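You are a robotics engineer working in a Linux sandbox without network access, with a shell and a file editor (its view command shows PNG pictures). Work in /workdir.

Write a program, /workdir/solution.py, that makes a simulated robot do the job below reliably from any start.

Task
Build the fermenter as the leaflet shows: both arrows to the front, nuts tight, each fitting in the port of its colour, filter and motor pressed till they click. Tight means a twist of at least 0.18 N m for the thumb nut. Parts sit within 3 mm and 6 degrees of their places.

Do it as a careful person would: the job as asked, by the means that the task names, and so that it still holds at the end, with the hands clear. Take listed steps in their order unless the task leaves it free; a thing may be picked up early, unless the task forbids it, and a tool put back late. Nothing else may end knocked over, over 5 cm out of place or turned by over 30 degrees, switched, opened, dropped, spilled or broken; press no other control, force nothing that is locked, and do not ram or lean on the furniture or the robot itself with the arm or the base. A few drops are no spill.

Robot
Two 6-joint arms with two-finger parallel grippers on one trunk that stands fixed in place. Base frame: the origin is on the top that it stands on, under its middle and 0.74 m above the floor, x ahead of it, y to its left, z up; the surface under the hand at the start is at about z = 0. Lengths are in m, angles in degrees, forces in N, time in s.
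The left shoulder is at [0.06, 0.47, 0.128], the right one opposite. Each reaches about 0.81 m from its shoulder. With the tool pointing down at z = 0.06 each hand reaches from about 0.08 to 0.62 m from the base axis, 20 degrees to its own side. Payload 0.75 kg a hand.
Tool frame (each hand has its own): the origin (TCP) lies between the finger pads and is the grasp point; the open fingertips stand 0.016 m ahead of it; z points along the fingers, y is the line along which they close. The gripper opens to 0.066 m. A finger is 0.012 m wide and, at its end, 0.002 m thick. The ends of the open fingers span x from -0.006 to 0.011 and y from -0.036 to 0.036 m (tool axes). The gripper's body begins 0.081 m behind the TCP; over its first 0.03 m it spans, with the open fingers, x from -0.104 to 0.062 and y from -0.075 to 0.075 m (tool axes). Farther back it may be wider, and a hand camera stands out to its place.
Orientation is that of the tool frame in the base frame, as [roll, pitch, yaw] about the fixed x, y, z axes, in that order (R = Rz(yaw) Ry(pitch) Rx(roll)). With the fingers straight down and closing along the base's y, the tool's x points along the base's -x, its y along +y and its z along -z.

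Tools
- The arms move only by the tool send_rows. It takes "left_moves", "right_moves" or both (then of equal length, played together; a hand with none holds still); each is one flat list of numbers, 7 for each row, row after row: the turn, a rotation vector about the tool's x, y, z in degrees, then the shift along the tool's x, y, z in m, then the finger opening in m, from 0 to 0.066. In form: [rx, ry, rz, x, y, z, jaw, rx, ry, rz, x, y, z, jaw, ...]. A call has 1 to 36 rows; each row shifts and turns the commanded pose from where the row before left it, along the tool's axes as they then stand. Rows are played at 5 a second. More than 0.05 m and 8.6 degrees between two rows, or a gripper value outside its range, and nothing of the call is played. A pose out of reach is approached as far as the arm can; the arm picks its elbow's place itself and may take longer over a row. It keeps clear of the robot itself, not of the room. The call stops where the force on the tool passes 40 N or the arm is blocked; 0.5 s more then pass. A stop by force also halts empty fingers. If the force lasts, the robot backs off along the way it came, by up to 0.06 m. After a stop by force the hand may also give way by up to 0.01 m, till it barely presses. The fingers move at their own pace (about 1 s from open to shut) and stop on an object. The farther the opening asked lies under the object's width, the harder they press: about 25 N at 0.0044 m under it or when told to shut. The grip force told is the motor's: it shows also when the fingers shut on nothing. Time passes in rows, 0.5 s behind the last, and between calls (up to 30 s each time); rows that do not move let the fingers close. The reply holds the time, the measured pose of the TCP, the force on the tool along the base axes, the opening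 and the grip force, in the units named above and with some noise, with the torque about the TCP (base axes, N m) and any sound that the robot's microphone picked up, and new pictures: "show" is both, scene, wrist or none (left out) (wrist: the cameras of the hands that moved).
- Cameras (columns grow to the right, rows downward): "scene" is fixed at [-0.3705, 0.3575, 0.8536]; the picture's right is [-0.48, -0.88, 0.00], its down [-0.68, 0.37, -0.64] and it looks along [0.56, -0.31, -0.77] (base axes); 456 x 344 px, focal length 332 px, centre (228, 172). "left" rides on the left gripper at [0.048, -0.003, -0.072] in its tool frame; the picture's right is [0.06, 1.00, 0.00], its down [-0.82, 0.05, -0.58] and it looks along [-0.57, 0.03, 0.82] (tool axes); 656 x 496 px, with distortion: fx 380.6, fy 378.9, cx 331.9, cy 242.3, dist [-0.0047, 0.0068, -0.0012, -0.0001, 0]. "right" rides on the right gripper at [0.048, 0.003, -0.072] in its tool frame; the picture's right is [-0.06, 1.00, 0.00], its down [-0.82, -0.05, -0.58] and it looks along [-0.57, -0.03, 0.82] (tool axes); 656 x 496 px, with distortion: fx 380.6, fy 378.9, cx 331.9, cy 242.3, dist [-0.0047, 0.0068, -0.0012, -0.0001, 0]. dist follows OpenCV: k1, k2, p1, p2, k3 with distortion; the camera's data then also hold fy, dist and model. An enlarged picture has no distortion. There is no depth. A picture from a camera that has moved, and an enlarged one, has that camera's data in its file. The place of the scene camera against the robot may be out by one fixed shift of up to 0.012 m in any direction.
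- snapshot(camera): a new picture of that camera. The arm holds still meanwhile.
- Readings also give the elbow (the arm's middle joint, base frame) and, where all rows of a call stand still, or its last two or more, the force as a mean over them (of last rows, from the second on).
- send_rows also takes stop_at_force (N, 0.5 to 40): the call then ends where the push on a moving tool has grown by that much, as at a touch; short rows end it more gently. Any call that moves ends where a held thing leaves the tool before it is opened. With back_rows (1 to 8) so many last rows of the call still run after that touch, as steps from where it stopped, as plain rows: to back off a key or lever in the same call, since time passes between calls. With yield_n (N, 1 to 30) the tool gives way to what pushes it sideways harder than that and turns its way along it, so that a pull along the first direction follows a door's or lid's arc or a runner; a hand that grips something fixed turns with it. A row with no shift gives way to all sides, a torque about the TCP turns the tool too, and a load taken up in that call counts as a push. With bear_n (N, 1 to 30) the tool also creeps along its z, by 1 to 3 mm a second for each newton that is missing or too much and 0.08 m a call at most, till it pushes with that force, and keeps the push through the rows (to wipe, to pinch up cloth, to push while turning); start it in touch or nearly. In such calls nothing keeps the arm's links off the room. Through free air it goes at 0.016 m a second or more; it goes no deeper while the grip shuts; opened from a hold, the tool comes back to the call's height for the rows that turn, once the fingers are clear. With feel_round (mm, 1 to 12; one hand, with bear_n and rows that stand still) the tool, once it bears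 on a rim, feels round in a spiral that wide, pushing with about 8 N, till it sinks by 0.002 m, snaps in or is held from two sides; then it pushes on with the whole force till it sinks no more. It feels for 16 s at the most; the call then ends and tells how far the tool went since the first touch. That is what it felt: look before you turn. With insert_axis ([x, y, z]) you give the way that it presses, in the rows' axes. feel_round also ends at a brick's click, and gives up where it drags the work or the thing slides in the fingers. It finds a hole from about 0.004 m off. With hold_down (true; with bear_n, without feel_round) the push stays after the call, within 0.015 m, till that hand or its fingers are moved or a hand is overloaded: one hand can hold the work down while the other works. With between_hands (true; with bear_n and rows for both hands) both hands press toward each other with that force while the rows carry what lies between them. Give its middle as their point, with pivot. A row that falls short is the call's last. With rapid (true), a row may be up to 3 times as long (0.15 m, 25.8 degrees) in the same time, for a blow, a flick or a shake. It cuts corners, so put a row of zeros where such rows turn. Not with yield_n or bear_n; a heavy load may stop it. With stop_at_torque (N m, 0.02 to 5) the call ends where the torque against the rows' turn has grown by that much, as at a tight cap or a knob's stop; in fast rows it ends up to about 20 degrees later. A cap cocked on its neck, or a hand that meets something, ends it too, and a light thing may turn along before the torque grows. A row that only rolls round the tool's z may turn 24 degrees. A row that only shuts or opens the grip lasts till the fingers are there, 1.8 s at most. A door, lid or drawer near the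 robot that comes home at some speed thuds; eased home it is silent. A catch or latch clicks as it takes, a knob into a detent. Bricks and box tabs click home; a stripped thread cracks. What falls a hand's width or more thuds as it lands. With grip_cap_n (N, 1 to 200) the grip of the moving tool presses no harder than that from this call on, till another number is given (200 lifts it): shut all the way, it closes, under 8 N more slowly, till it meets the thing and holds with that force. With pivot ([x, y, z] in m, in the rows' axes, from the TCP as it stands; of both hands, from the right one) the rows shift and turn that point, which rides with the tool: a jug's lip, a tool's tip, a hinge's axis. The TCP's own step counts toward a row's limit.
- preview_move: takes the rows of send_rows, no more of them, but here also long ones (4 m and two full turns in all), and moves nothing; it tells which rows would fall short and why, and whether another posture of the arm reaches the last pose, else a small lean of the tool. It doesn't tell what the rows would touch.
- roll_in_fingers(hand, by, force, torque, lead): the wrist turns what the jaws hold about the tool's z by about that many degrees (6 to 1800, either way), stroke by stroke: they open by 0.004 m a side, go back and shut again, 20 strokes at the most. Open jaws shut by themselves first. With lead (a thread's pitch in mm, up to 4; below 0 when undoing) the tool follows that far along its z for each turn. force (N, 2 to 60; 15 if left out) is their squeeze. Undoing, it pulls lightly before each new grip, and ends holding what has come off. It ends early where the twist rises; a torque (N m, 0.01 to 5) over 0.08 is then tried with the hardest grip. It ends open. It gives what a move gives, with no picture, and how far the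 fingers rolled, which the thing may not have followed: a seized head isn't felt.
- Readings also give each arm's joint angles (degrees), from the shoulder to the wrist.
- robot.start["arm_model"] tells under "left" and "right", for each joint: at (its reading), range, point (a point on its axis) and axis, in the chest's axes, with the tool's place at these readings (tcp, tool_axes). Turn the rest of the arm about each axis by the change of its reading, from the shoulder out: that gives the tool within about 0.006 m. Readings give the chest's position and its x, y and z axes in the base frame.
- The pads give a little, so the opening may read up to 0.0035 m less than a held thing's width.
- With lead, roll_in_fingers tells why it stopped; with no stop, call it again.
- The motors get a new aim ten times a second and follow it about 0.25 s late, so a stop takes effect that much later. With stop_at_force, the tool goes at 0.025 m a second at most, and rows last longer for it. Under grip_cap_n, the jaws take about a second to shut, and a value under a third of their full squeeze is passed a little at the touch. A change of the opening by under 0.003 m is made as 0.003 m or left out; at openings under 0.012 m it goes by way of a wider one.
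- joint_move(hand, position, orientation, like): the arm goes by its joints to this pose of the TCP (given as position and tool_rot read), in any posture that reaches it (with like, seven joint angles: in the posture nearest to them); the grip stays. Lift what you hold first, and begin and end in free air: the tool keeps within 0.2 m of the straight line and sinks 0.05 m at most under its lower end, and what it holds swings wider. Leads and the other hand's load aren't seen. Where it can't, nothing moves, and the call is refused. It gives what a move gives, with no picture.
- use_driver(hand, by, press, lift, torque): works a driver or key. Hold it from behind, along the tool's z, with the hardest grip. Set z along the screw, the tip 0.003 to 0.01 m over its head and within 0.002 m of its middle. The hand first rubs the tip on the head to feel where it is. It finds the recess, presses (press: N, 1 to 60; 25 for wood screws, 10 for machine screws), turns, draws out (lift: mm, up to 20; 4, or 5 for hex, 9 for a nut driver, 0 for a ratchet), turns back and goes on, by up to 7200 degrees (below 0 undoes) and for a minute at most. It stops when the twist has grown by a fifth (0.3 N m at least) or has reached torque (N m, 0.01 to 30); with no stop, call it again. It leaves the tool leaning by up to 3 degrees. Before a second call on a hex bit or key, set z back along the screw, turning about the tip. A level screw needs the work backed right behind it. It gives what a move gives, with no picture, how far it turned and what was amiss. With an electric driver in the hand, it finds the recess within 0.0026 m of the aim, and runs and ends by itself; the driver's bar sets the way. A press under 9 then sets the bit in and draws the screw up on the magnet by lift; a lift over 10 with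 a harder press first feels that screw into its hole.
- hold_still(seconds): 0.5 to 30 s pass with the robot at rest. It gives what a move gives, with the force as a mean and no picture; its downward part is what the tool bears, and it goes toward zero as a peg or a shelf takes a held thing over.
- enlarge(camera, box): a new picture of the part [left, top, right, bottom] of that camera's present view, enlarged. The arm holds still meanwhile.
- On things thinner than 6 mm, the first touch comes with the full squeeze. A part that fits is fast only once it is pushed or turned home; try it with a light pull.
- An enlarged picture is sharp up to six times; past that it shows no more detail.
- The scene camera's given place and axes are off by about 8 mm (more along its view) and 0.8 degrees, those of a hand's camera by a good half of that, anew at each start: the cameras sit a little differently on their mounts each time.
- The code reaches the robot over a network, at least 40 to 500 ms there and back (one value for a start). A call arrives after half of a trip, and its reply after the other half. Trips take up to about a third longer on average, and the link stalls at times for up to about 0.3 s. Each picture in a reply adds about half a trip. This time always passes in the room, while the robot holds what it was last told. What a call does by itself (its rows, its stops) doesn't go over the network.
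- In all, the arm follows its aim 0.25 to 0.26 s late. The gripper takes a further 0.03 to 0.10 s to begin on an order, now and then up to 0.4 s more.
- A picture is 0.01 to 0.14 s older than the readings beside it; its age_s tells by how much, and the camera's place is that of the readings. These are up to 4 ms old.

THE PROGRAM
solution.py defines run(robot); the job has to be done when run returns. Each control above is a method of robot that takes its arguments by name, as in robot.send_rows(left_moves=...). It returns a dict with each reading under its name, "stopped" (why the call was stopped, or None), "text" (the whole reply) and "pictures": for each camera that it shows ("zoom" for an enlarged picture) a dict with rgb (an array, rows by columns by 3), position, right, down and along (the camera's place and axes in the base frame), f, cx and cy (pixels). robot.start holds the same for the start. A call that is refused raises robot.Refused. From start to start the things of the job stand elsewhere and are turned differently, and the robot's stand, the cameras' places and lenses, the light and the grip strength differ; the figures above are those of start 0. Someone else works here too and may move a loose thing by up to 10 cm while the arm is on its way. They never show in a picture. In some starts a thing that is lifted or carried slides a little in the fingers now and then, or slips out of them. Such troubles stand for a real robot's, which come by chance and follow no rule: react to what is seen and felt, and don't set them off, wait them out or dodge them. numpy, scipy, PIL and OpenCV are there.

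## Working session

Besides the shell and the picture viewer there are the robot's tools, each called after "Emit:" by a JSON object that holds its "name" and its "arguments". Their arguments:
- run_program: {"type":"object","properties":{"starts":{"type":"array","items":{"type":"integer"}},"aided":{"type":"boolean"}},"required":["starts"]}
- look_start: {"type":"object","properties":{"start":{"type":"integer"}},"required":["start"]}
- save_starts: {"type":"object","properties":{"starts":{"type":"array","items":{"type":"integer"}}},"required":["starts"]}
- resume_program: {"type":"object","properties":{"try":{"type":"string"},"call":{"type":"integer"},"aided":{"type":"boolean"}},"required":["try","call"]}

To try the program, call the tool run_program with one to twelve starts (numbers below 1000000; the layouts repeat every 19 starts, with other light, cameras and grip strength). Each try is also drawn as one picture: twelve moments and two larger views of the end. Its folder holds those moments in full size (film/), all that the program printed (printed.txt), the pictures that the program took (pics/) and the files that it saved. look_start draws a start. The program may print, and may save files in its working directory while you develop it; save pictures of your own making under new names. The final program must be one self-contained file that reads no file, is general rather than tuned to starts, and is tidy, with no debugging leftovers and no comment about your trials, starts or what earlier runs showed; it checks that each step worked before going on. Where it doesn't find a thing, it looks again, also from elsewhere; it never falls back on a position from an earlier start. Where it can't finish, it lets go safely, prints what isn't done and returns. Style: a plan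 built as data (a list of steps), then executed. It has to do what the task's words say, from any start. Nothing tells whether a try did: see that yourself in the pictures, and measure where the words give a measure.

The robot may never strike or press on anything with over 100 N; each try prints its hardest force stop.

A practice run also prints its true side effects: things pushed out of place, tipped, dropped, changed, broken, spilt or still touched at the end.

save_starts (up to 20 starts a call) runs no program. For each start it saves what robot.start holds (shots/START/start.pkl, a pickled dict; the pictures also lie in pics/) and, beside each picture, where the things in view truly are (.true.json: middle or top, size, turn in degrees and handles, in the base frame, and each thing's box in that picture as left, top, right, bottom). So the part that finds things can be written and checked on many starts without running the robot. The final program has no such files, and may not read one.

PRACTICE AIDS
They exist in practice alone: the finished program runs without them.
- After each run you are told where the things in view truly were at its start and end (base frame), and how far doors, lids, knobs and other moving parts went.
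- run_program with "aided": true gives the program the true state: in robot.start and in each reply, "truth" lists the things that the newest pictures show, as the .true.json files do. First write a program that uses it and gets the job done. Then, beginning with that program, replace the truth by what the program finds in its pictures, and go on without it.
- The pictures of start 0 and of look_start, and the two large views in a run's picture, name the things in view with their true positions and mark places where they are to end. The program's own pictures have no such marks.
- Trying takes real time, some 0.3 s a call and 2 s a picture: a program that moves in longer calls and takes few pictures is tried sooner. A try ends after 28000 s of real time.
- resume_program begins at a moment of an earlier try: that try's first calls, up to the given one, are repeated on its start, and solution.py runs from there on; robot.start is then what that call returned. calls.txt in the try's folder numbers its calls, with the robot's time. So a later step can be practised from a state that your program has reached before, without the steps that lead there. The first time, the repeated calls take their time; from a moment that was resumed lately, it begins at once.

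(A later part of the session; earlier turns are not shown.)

View /workdir/out/m.png

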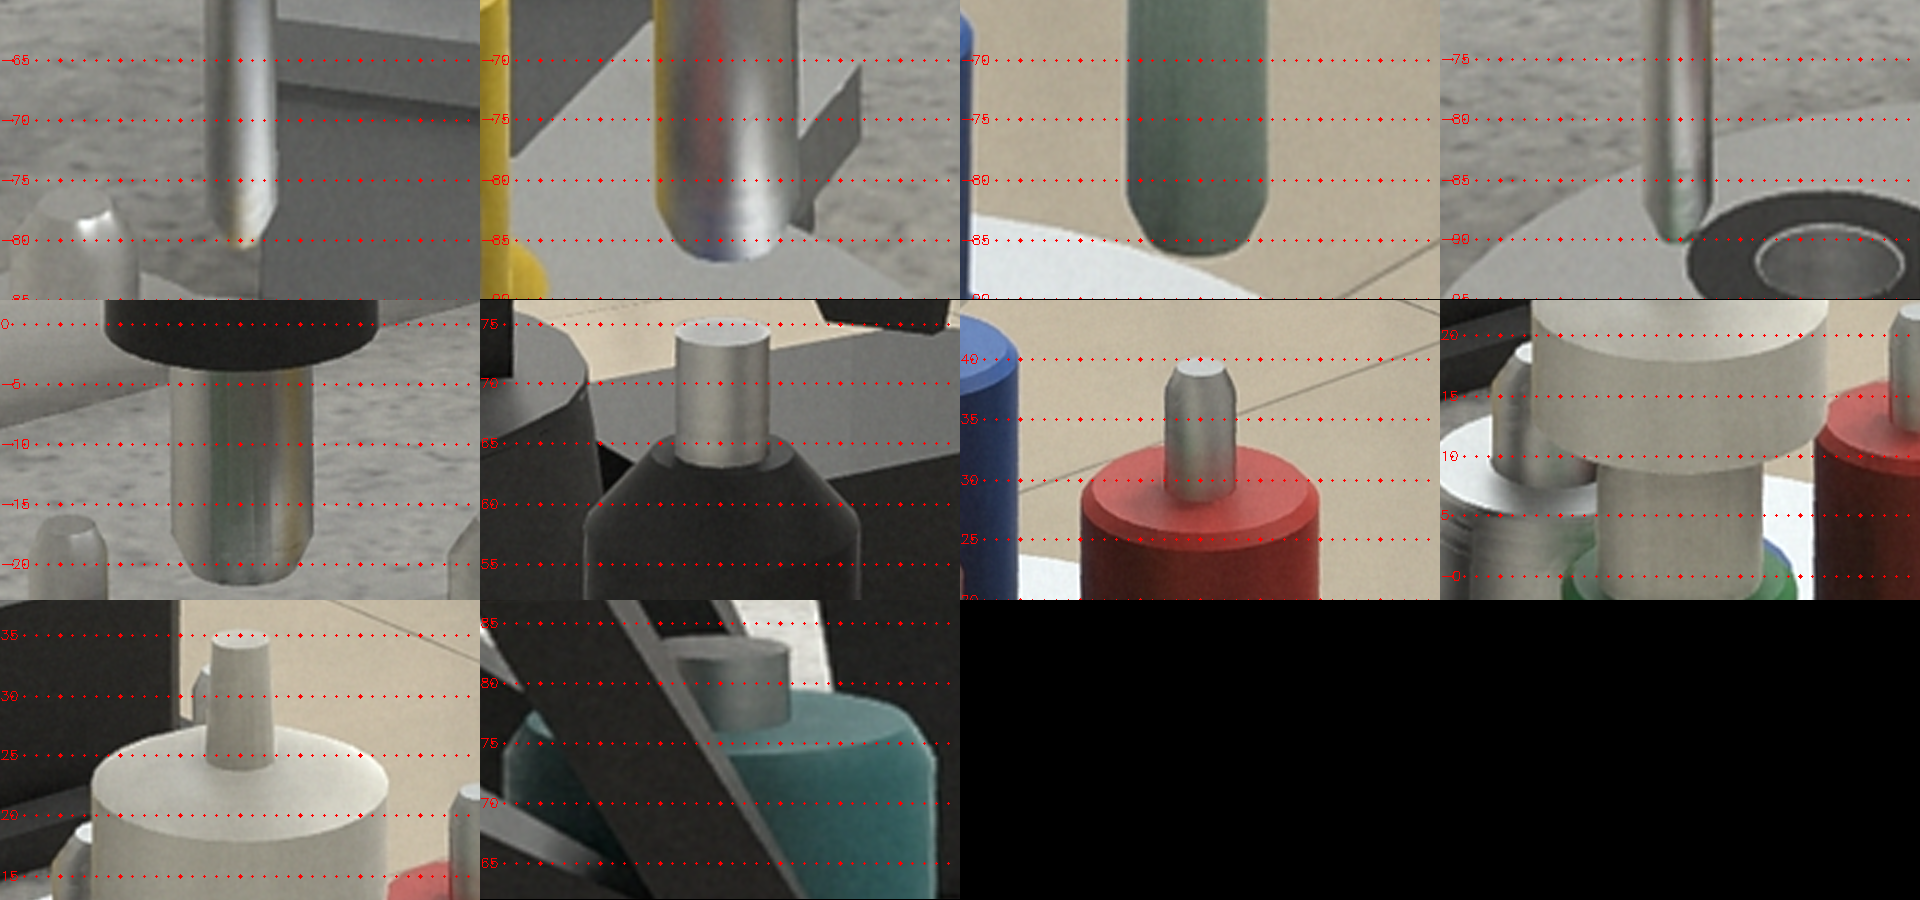

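```bash
cd /workdir && wc -l src/*.py dev/*.py && cat src/10_head.py src/20_fit.py
```

```text
   93 src/10_head.py
  210 src/20_fit.py
  139 src/30_parts.py
  140 src/40_kin.py
  119 src/45_room.py
  107 src/50_arm.py
  190 src/60_bench.py
   13 dev/a1.py
   62 dev/base0.py
   15 dev/c1.py
   47 dev/c2.py
   23 dev/c3.py
   84 dev/dbg.py
   20 dev/e1.py
   86 dev/e2.py
   25 dev/e3.py
   16 dev/exp.py
   22 dev/g1.py
   11 dev/g2.py
   27 dev/g3.py
  117 dev/geo.py
   32 dev/lib.py
   12 dev/mm.py
   15 dev/mont.py
   18 dev/prof.py
   32 dev/survey.py
   13 dev/tab.py
   16 dev/v.py
 1704 total
"""Builds the fermenter of the leaflet with two soft arms.

The arms' readings are only roughly true, so every grasp and every insertion
is steered by the hand cameras: edge models of the parts are fitted to the
pictures, which tells both where the hand is and how a part sits in it.
Lengths are in metres; angles are in degrees unless a name says otherwise.
"""
import cv2
import numpy as np
from numpy.linalg import inv, norm
from scipy.spatial.transform import Rotation

# ------------------------------------------------------------------ geometry

X, Y, Z = np.eye(3)


def unit(v):
    return v / np.maximum(norm(v, axis=-1, keepdims=True), 1e-12)


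def rot(radians):
    return cv2.Rodrigues(np.array(radians, float))[0]


def rotvec(R):
    return Rotation.from_matrix(R[:3, :3]).as_rotvec()


def rx(angle):
    return rot(X * np.radians(angle))


def ry(angle):
    return rot(Y * np.radians(angle))


def rz(angle):
    return rot(Z * np.radians(angle))


def pose(R=np.eye(3), p=(0, 0, 0)):
    T = np.eye(4)
    T[:3, :3], T[:3, 3] = R[:3, :3], p
    return T


def shift(x=0.0, y=0.0, z=0.0):
    return pose(p=(x, y, z))


def apply(T, points):
    return np.asarray(points, float) @ T[:3, :3].T + T[:3, 3]


def twist(T):
    """A pose as six numbers: its rotation vector (radians) and its shift."""
    return np.r_[rotvec(T), T[:3, 3]]


def untwist(v):
    return pose(rot(v[:3]), v[3:])


def wrap(angle):
    return (angle + 180) % 360 - 180


def heading(v):
    return np.degrees(np.arctan2(v[1], v[0]))


def angle_between(a, b):
    return np.degrees(np.arctan2(norm(np.cross(a, b)), np.dot(a, b)))


def swing(a, b):
    """The least rotation that turns direction a into direction b."""
    return rot(unit(np.cross(a, b)) * np.radians(angle_between(a, b)))


def adjoint(T):
    """Carries a small twist from the frame T into the frame that T is given in."""
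    A = np.zeros((6, 6))
    A[:3, :3] = A[3:, 3:] = T[:3, :3]
    A[3:, :3] = np.cross(T[:3, 3], T[:3, :3].T).T
    return A


def spread(turn, move):
    """Covariance of a twist from its spreads in degrees and metres."""
    return np.diag(np.r_[np.radians(turn) * np.ones(3), move * np.ones(3)] ** 2)


# --------------------------------------------------------------- edge models

# The step in Lab colour that is met on going into a face of each kind.
KEYS = {
    "any": (0, 0, 0), "dark": (-1, 0, 0), "bright": (1, 0, 0),
    "red": (0, 0.85, 0.53), "green": (0, -0.87, 0.5), "blue": (0, 0.25, -0.97),
    "yellow": (0, 0, 1), "brass": (0, 0.22, 0.97), "teal": (0, -0.93, -0.36),
}


class Shape:
    """The edges of a part, and the solids that hide them, in the part's frame."""

    def __init__(self):
        self.edges = np.zeros((0, 13))  # point, tangent, inward, key, half
        self.walls, self.drums, self.blocks, self.rings = [], [], [], []

    def add(self, points, tangents, inward, key, half=0):
        columns = np.broadcast_arrays(points, tangents, inward, np.array(KEYS[key], float))
        self.edges = np.vstack([self.edges, np.c_[np.hstack(columns), np.full(len(points), half)]])

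    def circle(self, at, z, radius, key="any", n=32, half=0, arc=(0, 360)):
        """A level circle; half is 1 for only its near side, -1 for only its far side."""
        a = np.radians(arc[0] + (arc[1] - arc[0]) * (np.arange(n) + 0.5) / n)
        out = np.c_[np.cos(a), np.sin(a), 0 * a]
        self.add(np.r_[at, z] + radius * out, np.cross(Z, out), -out, key, half)

    def line(self, a, b, key="any", n=10):
        """A straight edge; seen from above, its keyed face lies on its left."""
        a, b = np.array(a, float), np.array(b, float)
        along = unit(b - a)
        self.add(a + np.outer((np.arange(n) + 0.5) / n, b - a), along, np.cross(Z, along), key)

    def cylinder(self, at, low, high, radius, key="any", n=10):
        """An upright solid cylinder, with the two outlines of its wall."""
        self.walls.append((np.array(at, float), low, high, radius, key, n))
        self.drums.append((np.array(at, float), low, high, radius))

    def outline(self, eye):
        """All edge samples for a camera at eye, and which of them it can see."""
        rows = [self.edges]
        for at, low, high, radius, key, n in self.walls:
            to_eye = eye[:2] - at
            opening = np.arccos(min(1.0, radius / max(norm(to_eye), 1e-9)))
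            for side in (-1, 1):
                a = np.arctan2(to_eye[1], to_eye[0]) + side * opening
                out = np.array([np.cos(a), np.sin(a), 0])
                row = np.tile(np.r_[np.r_[at, 0] + radius * out, Z, -out, KEYS[key], 0], (n, 1))
                row[:, 2] = low + (high - low) * (np.arange(n) + 0.5) / n
                rows.append(row)
        edges = np.vstack(rows)
        facing = -np.sum((eye - edges[:, :3]) * edges[:, 6:9], axis=1)
        return edges, (facing * edges[:, 12] >= 0) & ~self.hides(edges[:, :3], eye, -0.0003)

    def hides(self, points, eye, margin):
        """Which points lie behind or in the part's solids, grown by margin."""
        ray = eye - points
        ray[np.abs(ray) < 1e-9] = 1e-9
        hidden = np.zeros(len(points), bool)
        for at, low, high, radius in self.drums:
            ends = (np.array([[low - margin], [high + margin]]) - points[:, 2]) / ray[:, 2]
            first, last = np.maximum(ends.min(0), 0), np.minimum(ends.max(0), 1)
            off = points[:, :2] - at
            nearest = np.clip(-np.sum(off * ray[:, :2], 1) / np.sum(ray[:, :2] ** 2, 1), first, last)
            hidden |= (first < last) & (norm(off + nearest[:, None] * ray[:, :2], axis=1) < radius + margin)
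        for low, high in self.blocks:
            ends = (np.array([np.subtract(low, margin), np.add(high, margin)])[:, None] - points) / ray
            hidden |= np.maximum(ends.min(0).max(1), 0) < np.minimum(ends.max(0).min(1), 1)
        for z, inner, outer in self.rings:
            t = (z - points[:, 2]) / ray[:, 2]
            r = norm(points[:, :2] + t[:, None] * ray[:, :2], axis=1)
            hidden |= (t > 1e-3) & (t < 1) & (r > inner - margin) & (r < outer + margin)
        return hidden


class View:
    """One picture, free of distortion, ready for edge searches."""

    def __init__(self, picture):
        f = picture["f"]
        self.K = np.array([[f, 0, picture["cx"] - 0.5], [0, picture.get("fy", f), picture["cy"] - 0.5], [0, 0, 1]])
        self.rgb = np.ascontiguousarray(picture["rgb"], np.uint8)
        if picture.get("dist") is not None:
            self.rgb = cv2.undistort(self.rgb, self.K, np.array(picture["dist"], float))
        self.size = np.array(self.rgb.shape[1::-1])
        self.lab = cv2.cvtColor(cv2.GaussianBlur(self.rgb.astype(np.float32) / 255, (0, 0), 0.8), cv2.COLOR_RGB2Lab)
        self.slopes = [cv2.Sobel(self.lab, -1, 1 - k, k, scale=1 / 8) for k in (0, 1)]
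        axes = np.array([picture["right"], picture["down"], picture["along"]], float).T
        self.told = pose(Rotation.from_matrix(axes).as_matrix(), picture["position"])
        self.place = self.told
        self.blind = np.zeros(self.rgb.shape[:2], bool)
        self.screens = []  # (shape, pose in the camera's frame) of what may stand in front

    def project(self, points):
        points = np.asarray(points, float)
        return points[..., :2] / np.maximum(points[..., 2:], 1e-3) * np.diag(self.K)[:2] + self.K[:2, 2]

    def ray(self, pixel):
        pixel = np.asarray(pixel, float)
        flat = (pixel - self.K[:2, 2]) / np.diag(self.K)[:2]
        return unit(np.concatenate([flat, np.ones(flat.shape[:-1] + (1,))], axis=-1))

    def pixel(self, points):
        """Where points of the base frame show."""
        return self.project(apply(inv(self.place), points))

    def ground(self, pixel, z):
        """The point of the base frame at height z that a pixel shows."""
        ray = self.ray(pixel) @ self.place[:3, :3].T
        return self.place[:3, 3] + ray * (z - self.place[2, 3]) / np.minimum(ray[..., 2:], -1e-3)

    def shows(self, pixels):
        inside = np.all((pixels > 3) & (pixels < self.size - 4), axis=-1)
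        at = np.clip(np.rint(pixels), 0, self.size - 1).astype(int)
        return inside & ~self.blind[at[..., 1], at[..., 0]]

    def samples(self, shape, T):
        """Visible edge samples of a shape at pose T: index, point, pixel, inward normal, key."""
        edges, seen = shape.outline(inv(T)[:3, 3])
        points = apply(T, edges[:, :3])
        pixels = self.project(points)
        seen &= (points[:, 2] > 0.02) & self.shows(pixels)
        for screen, at in self.screens:
            seen &= ~screen.hides(apply(inv(at), points), inv(at)[:3, 3], 0.0015)
        edges, points, pixels = edges[seen], points[seen], pixels[seen]
        along = self.project(points + 1e-4 * edges[:, 3:6] @ T[:3, :3].T) - pixels
        inward = self.project(points + 1e-4 * edges[:, 6:9] @ T[:3, :3].T) - pixels
        normals = unit(along[:, ::-1] * (1, -1))
        normals[np.sum(normals * inward, 1) < 0] *= -1
        return np.flatnonzero(seen), edges[:, :3], pixels, normals, edges[:, 9:12]

    def steps(self, pixels, normals, keys):
        """How sharply the colour steps as keyed, for several pixels of each sample."""
        at = pixels.astype(np.float32)
        across = sum(cv2.remap(self.slopes[k], at, None, cv2.INTER_LINEAR) * normals[:, k, None, None].astype(np.float32)
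                     for k in (0, 1))
        keyed = np.einsum("nmc,nc->nm", across, keys.astype(np.float32))
        return np.where(keys.any(1)[:, None], np.maximum(keyed, 0), np.abs(across[..., 0])) * self.shows(pixels)


class Fit:
    """A shape's pose in a camera's frame, with how well the picture bears it out."""

    def __init__(self, T, weight=np.zeros((6, 6)), hits=0, count=0):
        self.T, self.weight, self.hits, self.count = T, weight, hits, count
        self.share = hits / max(count, 1)

    def good(self, share=0.5, hits=25):
        return self.share >= share and self.hits >= hits


def sensitivity(view, T, points, normals):
    """Pixels that each sample moves along its normal for a twist of the shape."""
    seen = apply(T, points)
    pull = normals * np.diag(view.K)[:2] / seen[:, 2:]
    pull = np.c_[pull, -np.sum(pull * seen[:, :2], 1) / seen[:, 2]] @ T[:3, :3]
    return np.c_[np.cross(points, pull), pull]


def nearest_edges(view, pixels, normals, keys, width):
    """For each sample, the offset of the likeliest edge along its normal, and its strength."""
    offsets = np.arange(-2.5 * width - 1, 2.5 * width + 1.01, 0.5)
    line = pixels[:, None] + offsets[:, None] * normals[:, None]
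    along = (normals[:, ::-1] * (1, -1))[:, None]
    step = sum(view.steps(line + k * along, normals, keys) for k in (-1.2, 0, 1.2)) / 3
    before, here, after = step[:, :-2], step[:, 1:-1], step[:, 2:]
    strength = here ** 2 / (here ** 2 + 2.0 ** 2) * ((here > before) & (here >= after) & (here > 0.6))
    best = np.arange(len(pixels)), np.argmax(strength * np.exp(-0.5 * (offsets[1:-1] / width) ** 2), axis=1)
    bend = np.minimum(before[best] - 2 * here[best] + after[best], -1e-6)
    return offsets[1:-1][best[1]] + np.clip(0.25 * (before[best] - after[best]) / bend, -0.25, 0.25), strength[best]


def refine(view, shape, T, doubt, start=None, widths=(4, 3, 2, 2, 1.4, 1, 1, 0.8)):
    """Pulls a shape onto the picture's edges; doubt is the covariance of the guess T."""
    guess, prior = T, inv(doubt)
    T = T if start is None else start
    for width in widths:
        _, points, pixels, normals, keys = view.samples(shape, T)
        if len(points) < 8:
            return Fit(guess)
        offset, strength = nearest_edges(view, pixels, normals, keys, width)
        J, away, step = sensitivity(view, T, points, normals), twist(inv(guess) @ T), np.zeros(6)
        for _ in range(4):
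            trust = np.sqrt(strength) / (1 + ((offset - J @ step) / width) ** 2) ** 2 / (1.5 * width) ** 2
            weight = (J.T * trust) @ J
            step = np.linalg.solve(weight + prior, (J.T * trust) @ offset - prior @ away)
        T = T @ untwist(step)
    hits = np.sum((np.abs(offset - J @ step) < 0.9) & (strength > 0.2))
    return Fit(T, weight, int(hits), len(points))


def match(view, shape, T, doubt, reach, tries=3):
    """Slides a shape over the picture, by up to reach pixels, and refines its best places."""
    _, _, pixels, normals, keys = view.samples(shape, T)
    if len(pixels) < 8:
        return Fit(T)
    some = slice(None, None, 1 + len(pixels) // 260)
    line = np.arange(-reach, reach + 0.1, 1.5)
    moves = np.stack(np.meshgrid(line, line), -1).reshape(-1, 2)
    step = view.steps(pixels[some, None] + moves, normals[some], keys[some])
    score = cv2.GaussianBlur(np.mean(step / (step + 2.5), 0).reshape(len(line), -1), (0, 0), 0.8).ravel()
    fits, middle = [], pixels.mean(0)
    for _ in range(tries):
        move = moves[np.argmax(score)]
        score[norm(moves - move, axis=1) < 6] = 0
        turned = swing(view.ray(middle), view.ray(middle + move)) @ T[:3, 3]
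        fits.append(refine(view, shape, T, doubt, start=pose(T, turned)))
    return max(fits, key=lambda fit: fit.hits * fit.share)
```

```bash
cd /workdir && cat src/30_parts.py src/40_kin.py
```

```text
# ----------------------------------------------------------------- the parts
# Each part has its axis along z. The stand's and the plate's arrows point along
# -y. A fitting has its origin where its collar rests on the plate or holder.

AXIS = (0.0, 0.0)
RIM, STUD_TOP, STUD_OUT, VESSEL_FLOOR = 0.138, 0.159, 0.078, 0.036
PLATE_TOP, BOSS_TOP, PORT_OUT = 0.008, 0.034, 0.034
SHAFT_TOP, NUT_TOP, MOTOR_TOP, CAP_TOP, HOLDER_TOP = 0.146, 0.0172, 0.078, 0.030, 0.104
PORTS = {colour: rz(angle)[:2, 0] * PORT_OUT
         for colour, angle in dict(yellow=18, dark=90, green=162, red=234, blue=306).items()}
SLOTS = {name: np.array([0.055 * i, 0.028 * j]) for name, (i, j) in dict(
    green=(-1, -1), yellow=(0, -1), filter=(1, -1), condenser=(-1, 1), blue=(0, 1), red=(1, 1)).items()}
NUTS = ("first nut", "second nut")
RODS = dict(yellow=(0.080, 0.003), blue=(0.085, 0.0055), red=(0.085, 0.0055), green=(0.090, 0.0027),
            condenser=(0.020, 0.0068))  # length and radius


def add_arrow(shape, tip, z):
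    corners = [(0, -tip, z), (0.009, 0.012 - tip, z), (-0.009, 0.012 - tip, z)]
    for k in range(3):
        shape.line(corners[k - 1], corners[k], "dark", 6)


def add_flange(shape, top, lug_end, lug_side):
    """The round flange with two lugs that the stand and the plate share."""
    for side in (0, 180):
        shape.circle(AXIS, top, 0.06, n=44, arc=(side + 13, side + 167))
        lug = np.array([[0.061, -lug_side, top], [lug_end, -lug_side, top],
                        [lug_end, lug_side, top], [0.061, lug_side, top]]) @ rz(side).T
        for a, b in zip(lug, lug[1:]):
            shape.line(a, b, n=8)
        shape.blocks.append((lug.min(0) - 0.008 * Z, lug.max(0)))


def stand_shape(covered=False):
    shape, base = Shape(), 0.030
    corners = np.array([[-0.095, -0.08, 0], [0.095, -0.08, 0], [0.095, 0.08, 0], [-0.095, 0.08, 0]])
    for a, b in zip(corners, np.roll(corners, -1, 0)):
        points, along = a + np.outer(np.linspace(0.06, 0.94, 24), b - a), unit(b - a)
        inward = np.cross(Z, along)
        shape.add(points + 0.0008 * inward + base * Z, along, inward, "bright", -1)
    add_arrow(shape, 0.074, base)
    shape.drums.append((np.zeros(2), base, RIM - 0.016, 0.052))
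    for x in (-STUD_OUT, STUD_OUT):
        shape.cylinder((x, 0), base, RIM - 0.008, 0.006, n=14)
        shape.circle((x, 0), base, 0.006, n=10, half=1)
    if not covered:
        add_flange(shape, RIM, 0.086, 0.008)
        shape.circle(AXIS, RIM, 0.051, n=48, half=-1)
        shape.circle(AXIS, RIM - 0.003, 0.048, n=64)
        shape.rings += [(RIM, 0.051, 0.06), (RIM - 0.003, 0.048, 0.06), (RIM - 0.008, 0.048, 0.06)]
        for x in (-STUD_OUT, STUD_OUT):
            shape.cylinder((x, 0), RIM, STUD_TOP - 0.002, 0.003, n=5)
    return shape


def plate_shape():
    shape = Shape()
    for colour, bore in dict(yellow=0.0034, dark=0.0073, green=0.0032, red=0.0061, blue=0.0061).items():
        shape.circle(PORTS[colour], PLATE_TOP, 0.0133, colour, 40)
        shape.circle(PORTS[colour], PLATE_TOP, bore, n=14)
    add_flange(shape, PLATE_TOP, 0.090, 0.012)
    add_arrow(shape, 0.057, PLATE_TOP)
    shape.drums.append((np.zeros(2), 0, PLATE_TOP, 0.06))
    shape.cylinder(AXIS, PLATE_TOP, BOSS_TOP - 0.001, 0.013, n=6)
    shape.circle(AXIS, PLATE_TOP, 0.013, n=20, half=1)
    for x in (-STUD_OUT, STUD_OUT):
        shape.circle((x, 0), PLATE_TOP, 0.0036, n=10)
    return shape


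def shaft_shape():
    shape = Shape()
    shape.circle(AXIS, 0.004, 0.047, n=72)
    shape.circle(AXIS, 0.004, 0.040, n=60)
    shape.cylinder(AXIS, 0.075, SHAFT_TOP - 0.005, 0.005, n=18)
    shape.circle(AXIS, SHAFT_TOP, 0.0025, n=10, half=-1)
    shape.drums.append((np.zeros(2), 0.02, 0.065, 0.019))
    return shape


def nut_shape():
    shape = Shape()
    shape.cylinder(AXIS, 0.006, NUT_TOP, 0.0135, "brass", 4)
    shape.circle(AXIS, NUT_TOP, 0.0135, "brass", 48, half=-1)
    shape.circle(AXIS, NUT_TOP, 0.0135, n=30, half=1)
    shape.circle(AXIS, 0.006, 0.0135, "brass", 48, half=1)
    shape.circle(AXIS, NUT_TOP, 0.0031, "dark", 14)
    return shape


def motor_shape():
    shape = Shape()
    shape.cylinder(AXIS, 0.024, MOTOR_TOP - 0.003, 0.018, "teal", 28)
    shape.cylinder(AXIS, 0, 0.024, 0.018, n=10)
    shape.circle(AXIS, 0.024, 0.018, n=48, half=1)
    shape.circle(AXIS, 0, 0.018, n=48)
    shape.circle(AXIS, MOTOR_TOP - 0.001, 0.016, n=32)
    return shape


def fitting_shape(name, shape=None, at=AXIS, z=0.0):
    """A fitting; given a shape, only its head is added to that shape."""
    whole, shape = shape is None, shape or Shape()
    if whole and name in RODS:
        length, radius = RODS[name]
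        shape.cylinder(AXIS, 0.003 - length, 0, radius, n=int(length / 0.003))
        shape.circle(AXIS, -length, radius * 0.5, n=12, half=1)
    if name == "condenser":
        shape.cylinder(at, z, z + 0.060, 0.0113, "dark", 20)
        shape.circle(at, z, 0.0113, "dark", 36, half=1)
        shape.circle(at, z + 0.060, 0.0113, "dark", 20, half=-1)
        shape.drums.append((np.array(at), z, z + 0.074, 0.005))
    elif name == "filter":
        shape.cylinder(at, z, z + 0.014, 0.0068, n=5)
        shape.circle(at, z, 0.0068, n=20, half=1)
        shape.cylinder(at, z + 0.014, z + 0.023, 0.0125, n=4)
        shape.circle(at, z + 0.014, 0.0125, n=32, half=1)
        shape.circle(at, z + 0.023, 0.0125, "bright", 44)
        shape.drums.append((np.array(at), z, z + 0.035, 0.003))
    else:
        shape.cylinder(at, z, z + CAP_TOP - 0.001, 0.0098, name, 12)
        shape.circle(at, z + 0.0003, 0.0098, name, 32, half=1)
        shape.circle(at, z + CAP_TOP - 0.001, 0.0099, name, 32, half=-1)
        shape.drums.append((np.array(at), z, z + 0.040, 0.0035))
    return shape


def holder_shape(stocked):
    shape = Shape()
    corners = np.array([[-1, -1, 0], [1, -1, 0], [1, 1, 0], [-1, 1, 0]]) * (0.085, 0.055, 0) + HOLDER_TOP * Z
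    for k in range(4):
        shape.line(corners[k - 1], corners[k], n=28)
    for name, at in SLOTS.items():
        if name in stocked:
            fitting_shape(name, shape, at, HOLDER_TOP)
    return shape


# ---------------------------------------------------------------- kinematics
# Joints: waist, shoulder, elbow, forearm roll, wrist pitch, wrist roll.

UPPER_ARM, FOREARM, HAND, UPPER_ARM_SET = 0.30594, 0.3, 0.1997, 78.69
JOINT_LOW = np.array([-170, -100, 35, -120, 15, -170])
JOINT_HIGH = np.array([170, 66, 170, 120, 122, 170])


def euler(order, *angles):
    return Rotation.from_euler(order, np.stack(angles, -1), degrees=True).as_matrix()


def links(shoulder, q):
    """Elbow, wrist, the forearm's axes and the tool pose, for one posture or many."""
    q = np.asarray(q, float).T
    forearm = euler("ZY", q[0], q[1] + q[2] - 90)
    elbow = shoulder + UPPER_ARM * euler("ZY", q[0], q[1] - UPPER_ARM_SET)[..., 0]
    wrist = elbow + FOREARM * forearm[..., 0]
    T = np.zeros(q.shape[1:] + (4, 4))
    T[..., :3, :3] = forearm @ euler("XYX", *q[3:]) @ ry(90)
    T[..., :3, 3], T[..., 3, 3] = wrist + HAND * T[..., :3, 2], 1
    return elbow, wrist, forearm, T


def forward(shoulder, q):
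    return links(shoulder, q)[3]


def backward(shoulder, T):
    """The joints for one tool pose or many; out of reach, the elbow comes out straight."""
    wrist = T[..., :3, 3] - HAND * T[..., :3, 2] - shoulder
    span = np.clip(norm(wrist, axis=-1), 0.02, UPPER_ARM + FOREARM - 1e-6)
    waist = np.degrees(np.arctan2(wrist[..., 1], wrist[..., 0]))
    rise = np.degrees(np.arctan2(wrist[..., 2], norm(wrist[..., :2], axis=-1)))
    upper = rise + np.degrees(np.arccos((UPPER_ARM ** 2 + span ** 2 - FOREARM ** 2) / (2 * UPPER_ARM * span)))
    lower = rise - np.degrees(np.arccos((FOREARM ** 2 + span ** 2 - UPPER_ARM ** 2) / (2 * FOREARM * span)))
    hand = np.swapaxes(euler("ZY", waist, -lower), -1, -2) @ T[..., :3, :3] @ ry(-90)
    arm = np.stack([waist, UPPER_ARM_SET - upper, 90 - UPPER_ARM_SET + upper - lower], -1)
    return np.concatenate([arm, Rotation.from_matrix(hand).as_euler("XYX", degrees=True)], -1)


def joint_twists(shoulder, q):
    """The twist in the base frame for a radian of each joint, as columns."""
    elbow, wrist, forearm, T = links(shoulder, q)
    axes = np.array([Z, forearm[:, 1], forearm[:, 1], forearm[:, 0], (forearm @ rx(q[3]))[:, 1], T[:3, 2]])
    return np.c_[axes, np.cross([shoulder, shoulder, elbow, wrist, wrist, wrist], axes)].T


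class ArmModel:
    """Turns an arm's readings into true poses, by errors that Calibration estimates."""

    # Spreads of the errors: six joint offsets, a twist of the base, a twist of the camera.
    SPREAD = np.r_[np.radians([0.7, 0.3, 0.4, 2.2, 2.5, 2.2, 0.3, 0.3, 0.01]), 0.007, 0.004, 0.002,
                   np.radians([0.35, 0.35, 0.35]), 0.004, 0.004, 0.004]

    def __init__(self, shoulder, mount):
        self.shoulder, self.nominal_mount, self.errors = shoulder, mount, np.zeros(18)

    def base(self):
        return shift(*self.shoulder) @ untwist(self.errors[6:12]) @ shift(*-self.shoulder)

    def mount(self):
        return self.nominal_mount @ untwist(self.errors[12:])

    def tool(self, q):
        return self.base() @ forward(self.shoulder, q + np.degrees(self.errors[:6]))

    def joints(self, T):
        return backward(self.shoulder, inv(self.base()) @ T) - np.degrees(self.errors[:6])

    def camera(self, q):
        """The camera's pose, and its twist in the base frame for a unit of each error."""
        place = self.tool(q) @ self.mount()
        joints = joint_twists(self.shoulder, q + np.degrees(self.errors[:6]))
        return place, np.hstack([joints, adjoint(shift(*self.shoulder)), adjoint(place)])


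def tempered(weight, floor):
    """A fit's weight, made no surer than the covariance floor allows."""
    return weight @ inv(3 * np.eye(6) + floor @ weight)


class Calibration:
    """Estimates both arms' errors from all sightings of level things of known height."""

    def __init__(self, models):
        self.models, self.marks, self.sightings, self.finger_fits = models, [], [], []
        self.covariance = np.diag(np.tile(ArmModel.SPREAD, len(models)) ** 2)

    def new_mark(self, T):
        self.marks.append(T)
        return len(self.marks) - 1

    def columns(self, model):
        return slice(18 * self.models.index(model), 18 * self.models.index(model) + 18)

    def doubt(self, model, q, T):
        """Covariance that the camera's unsure pose lends to a thing at T."""
        J = adjoint(inv(T)) @ model.camera(q)[1]
        return J @ self.covariance[self.columns(model), self.columns(model)] @ J.T

    def add_fingers(self, model, fit):
        self.finger_fits.append((model, fit.T, tempered(fit.weight, spread(0.5, 0.0003))))
        self.solve()

    def add_sighting(self, model, q, mark, fit):
        if not any(m is model and k == mark and np.abs(q - old).max() < 3 for m, old, k, _, _ in self.sightings):
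            self.sightings.append((model, q, mark, fit.T, tempered(fit.weight, spread(0.1, 0.0002))))
            self.solve()

    def equations(self, size):
        first = 18 * len(self.models)
        for model, q, mark, T, weight in self.sightings:
            place, moves = model.camera(q)
            J = np.zeros((6, size))
            J[:, self.columns(model)] = -adjoint(inv(self.marks[mark])) @ moves
            J[2:5, first + 3 * mark:first + 3 * mark + 3] = np.eye(3)
            yield twist(inv(place @ T) @ self.marks[mark]), J, weight
        for model, T, weight in self.finger_fits:
            J = np.zeros((6, size))
            J[:, self.columns(model)][:, 12:] = -adjoint(model.mount())
            yield twist(inv(model.mount() @ T)), J, weight

    def solve(self):
        first = 18 * len(self.models)
        prior = np.r_[np.tile(ArmModel.SPREAD, len(self.models)), np.ones(3 * len(self.marks))] ** -2
        for tolerance in (1e3, 100, 15, 15):
            normal = np.diag(prior)
            pull = -prior * np.concatenate([m.errors for m in self.models] + [np.zeros(3 * len(self.marks))])
            for miss, J, weight in self.equations(len(prior)):
                weight = weight / (1 + miss @ weight @ miss / tolerance)
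                normal += J.T @ weight @ J
                pull -= J.T @ weight @ miss
            step = np.linalg.solve(normal, pull)
            for model in self.models:
                model.errors = model.errors + step[self.columns(model)]
            self.marks = [T @ untwist(np.r_[0, 0, s, 0]) for T, s in zip(self.marks, step[first:].reshape(-1, 3))]
        self.covariance = inv(normal)
```

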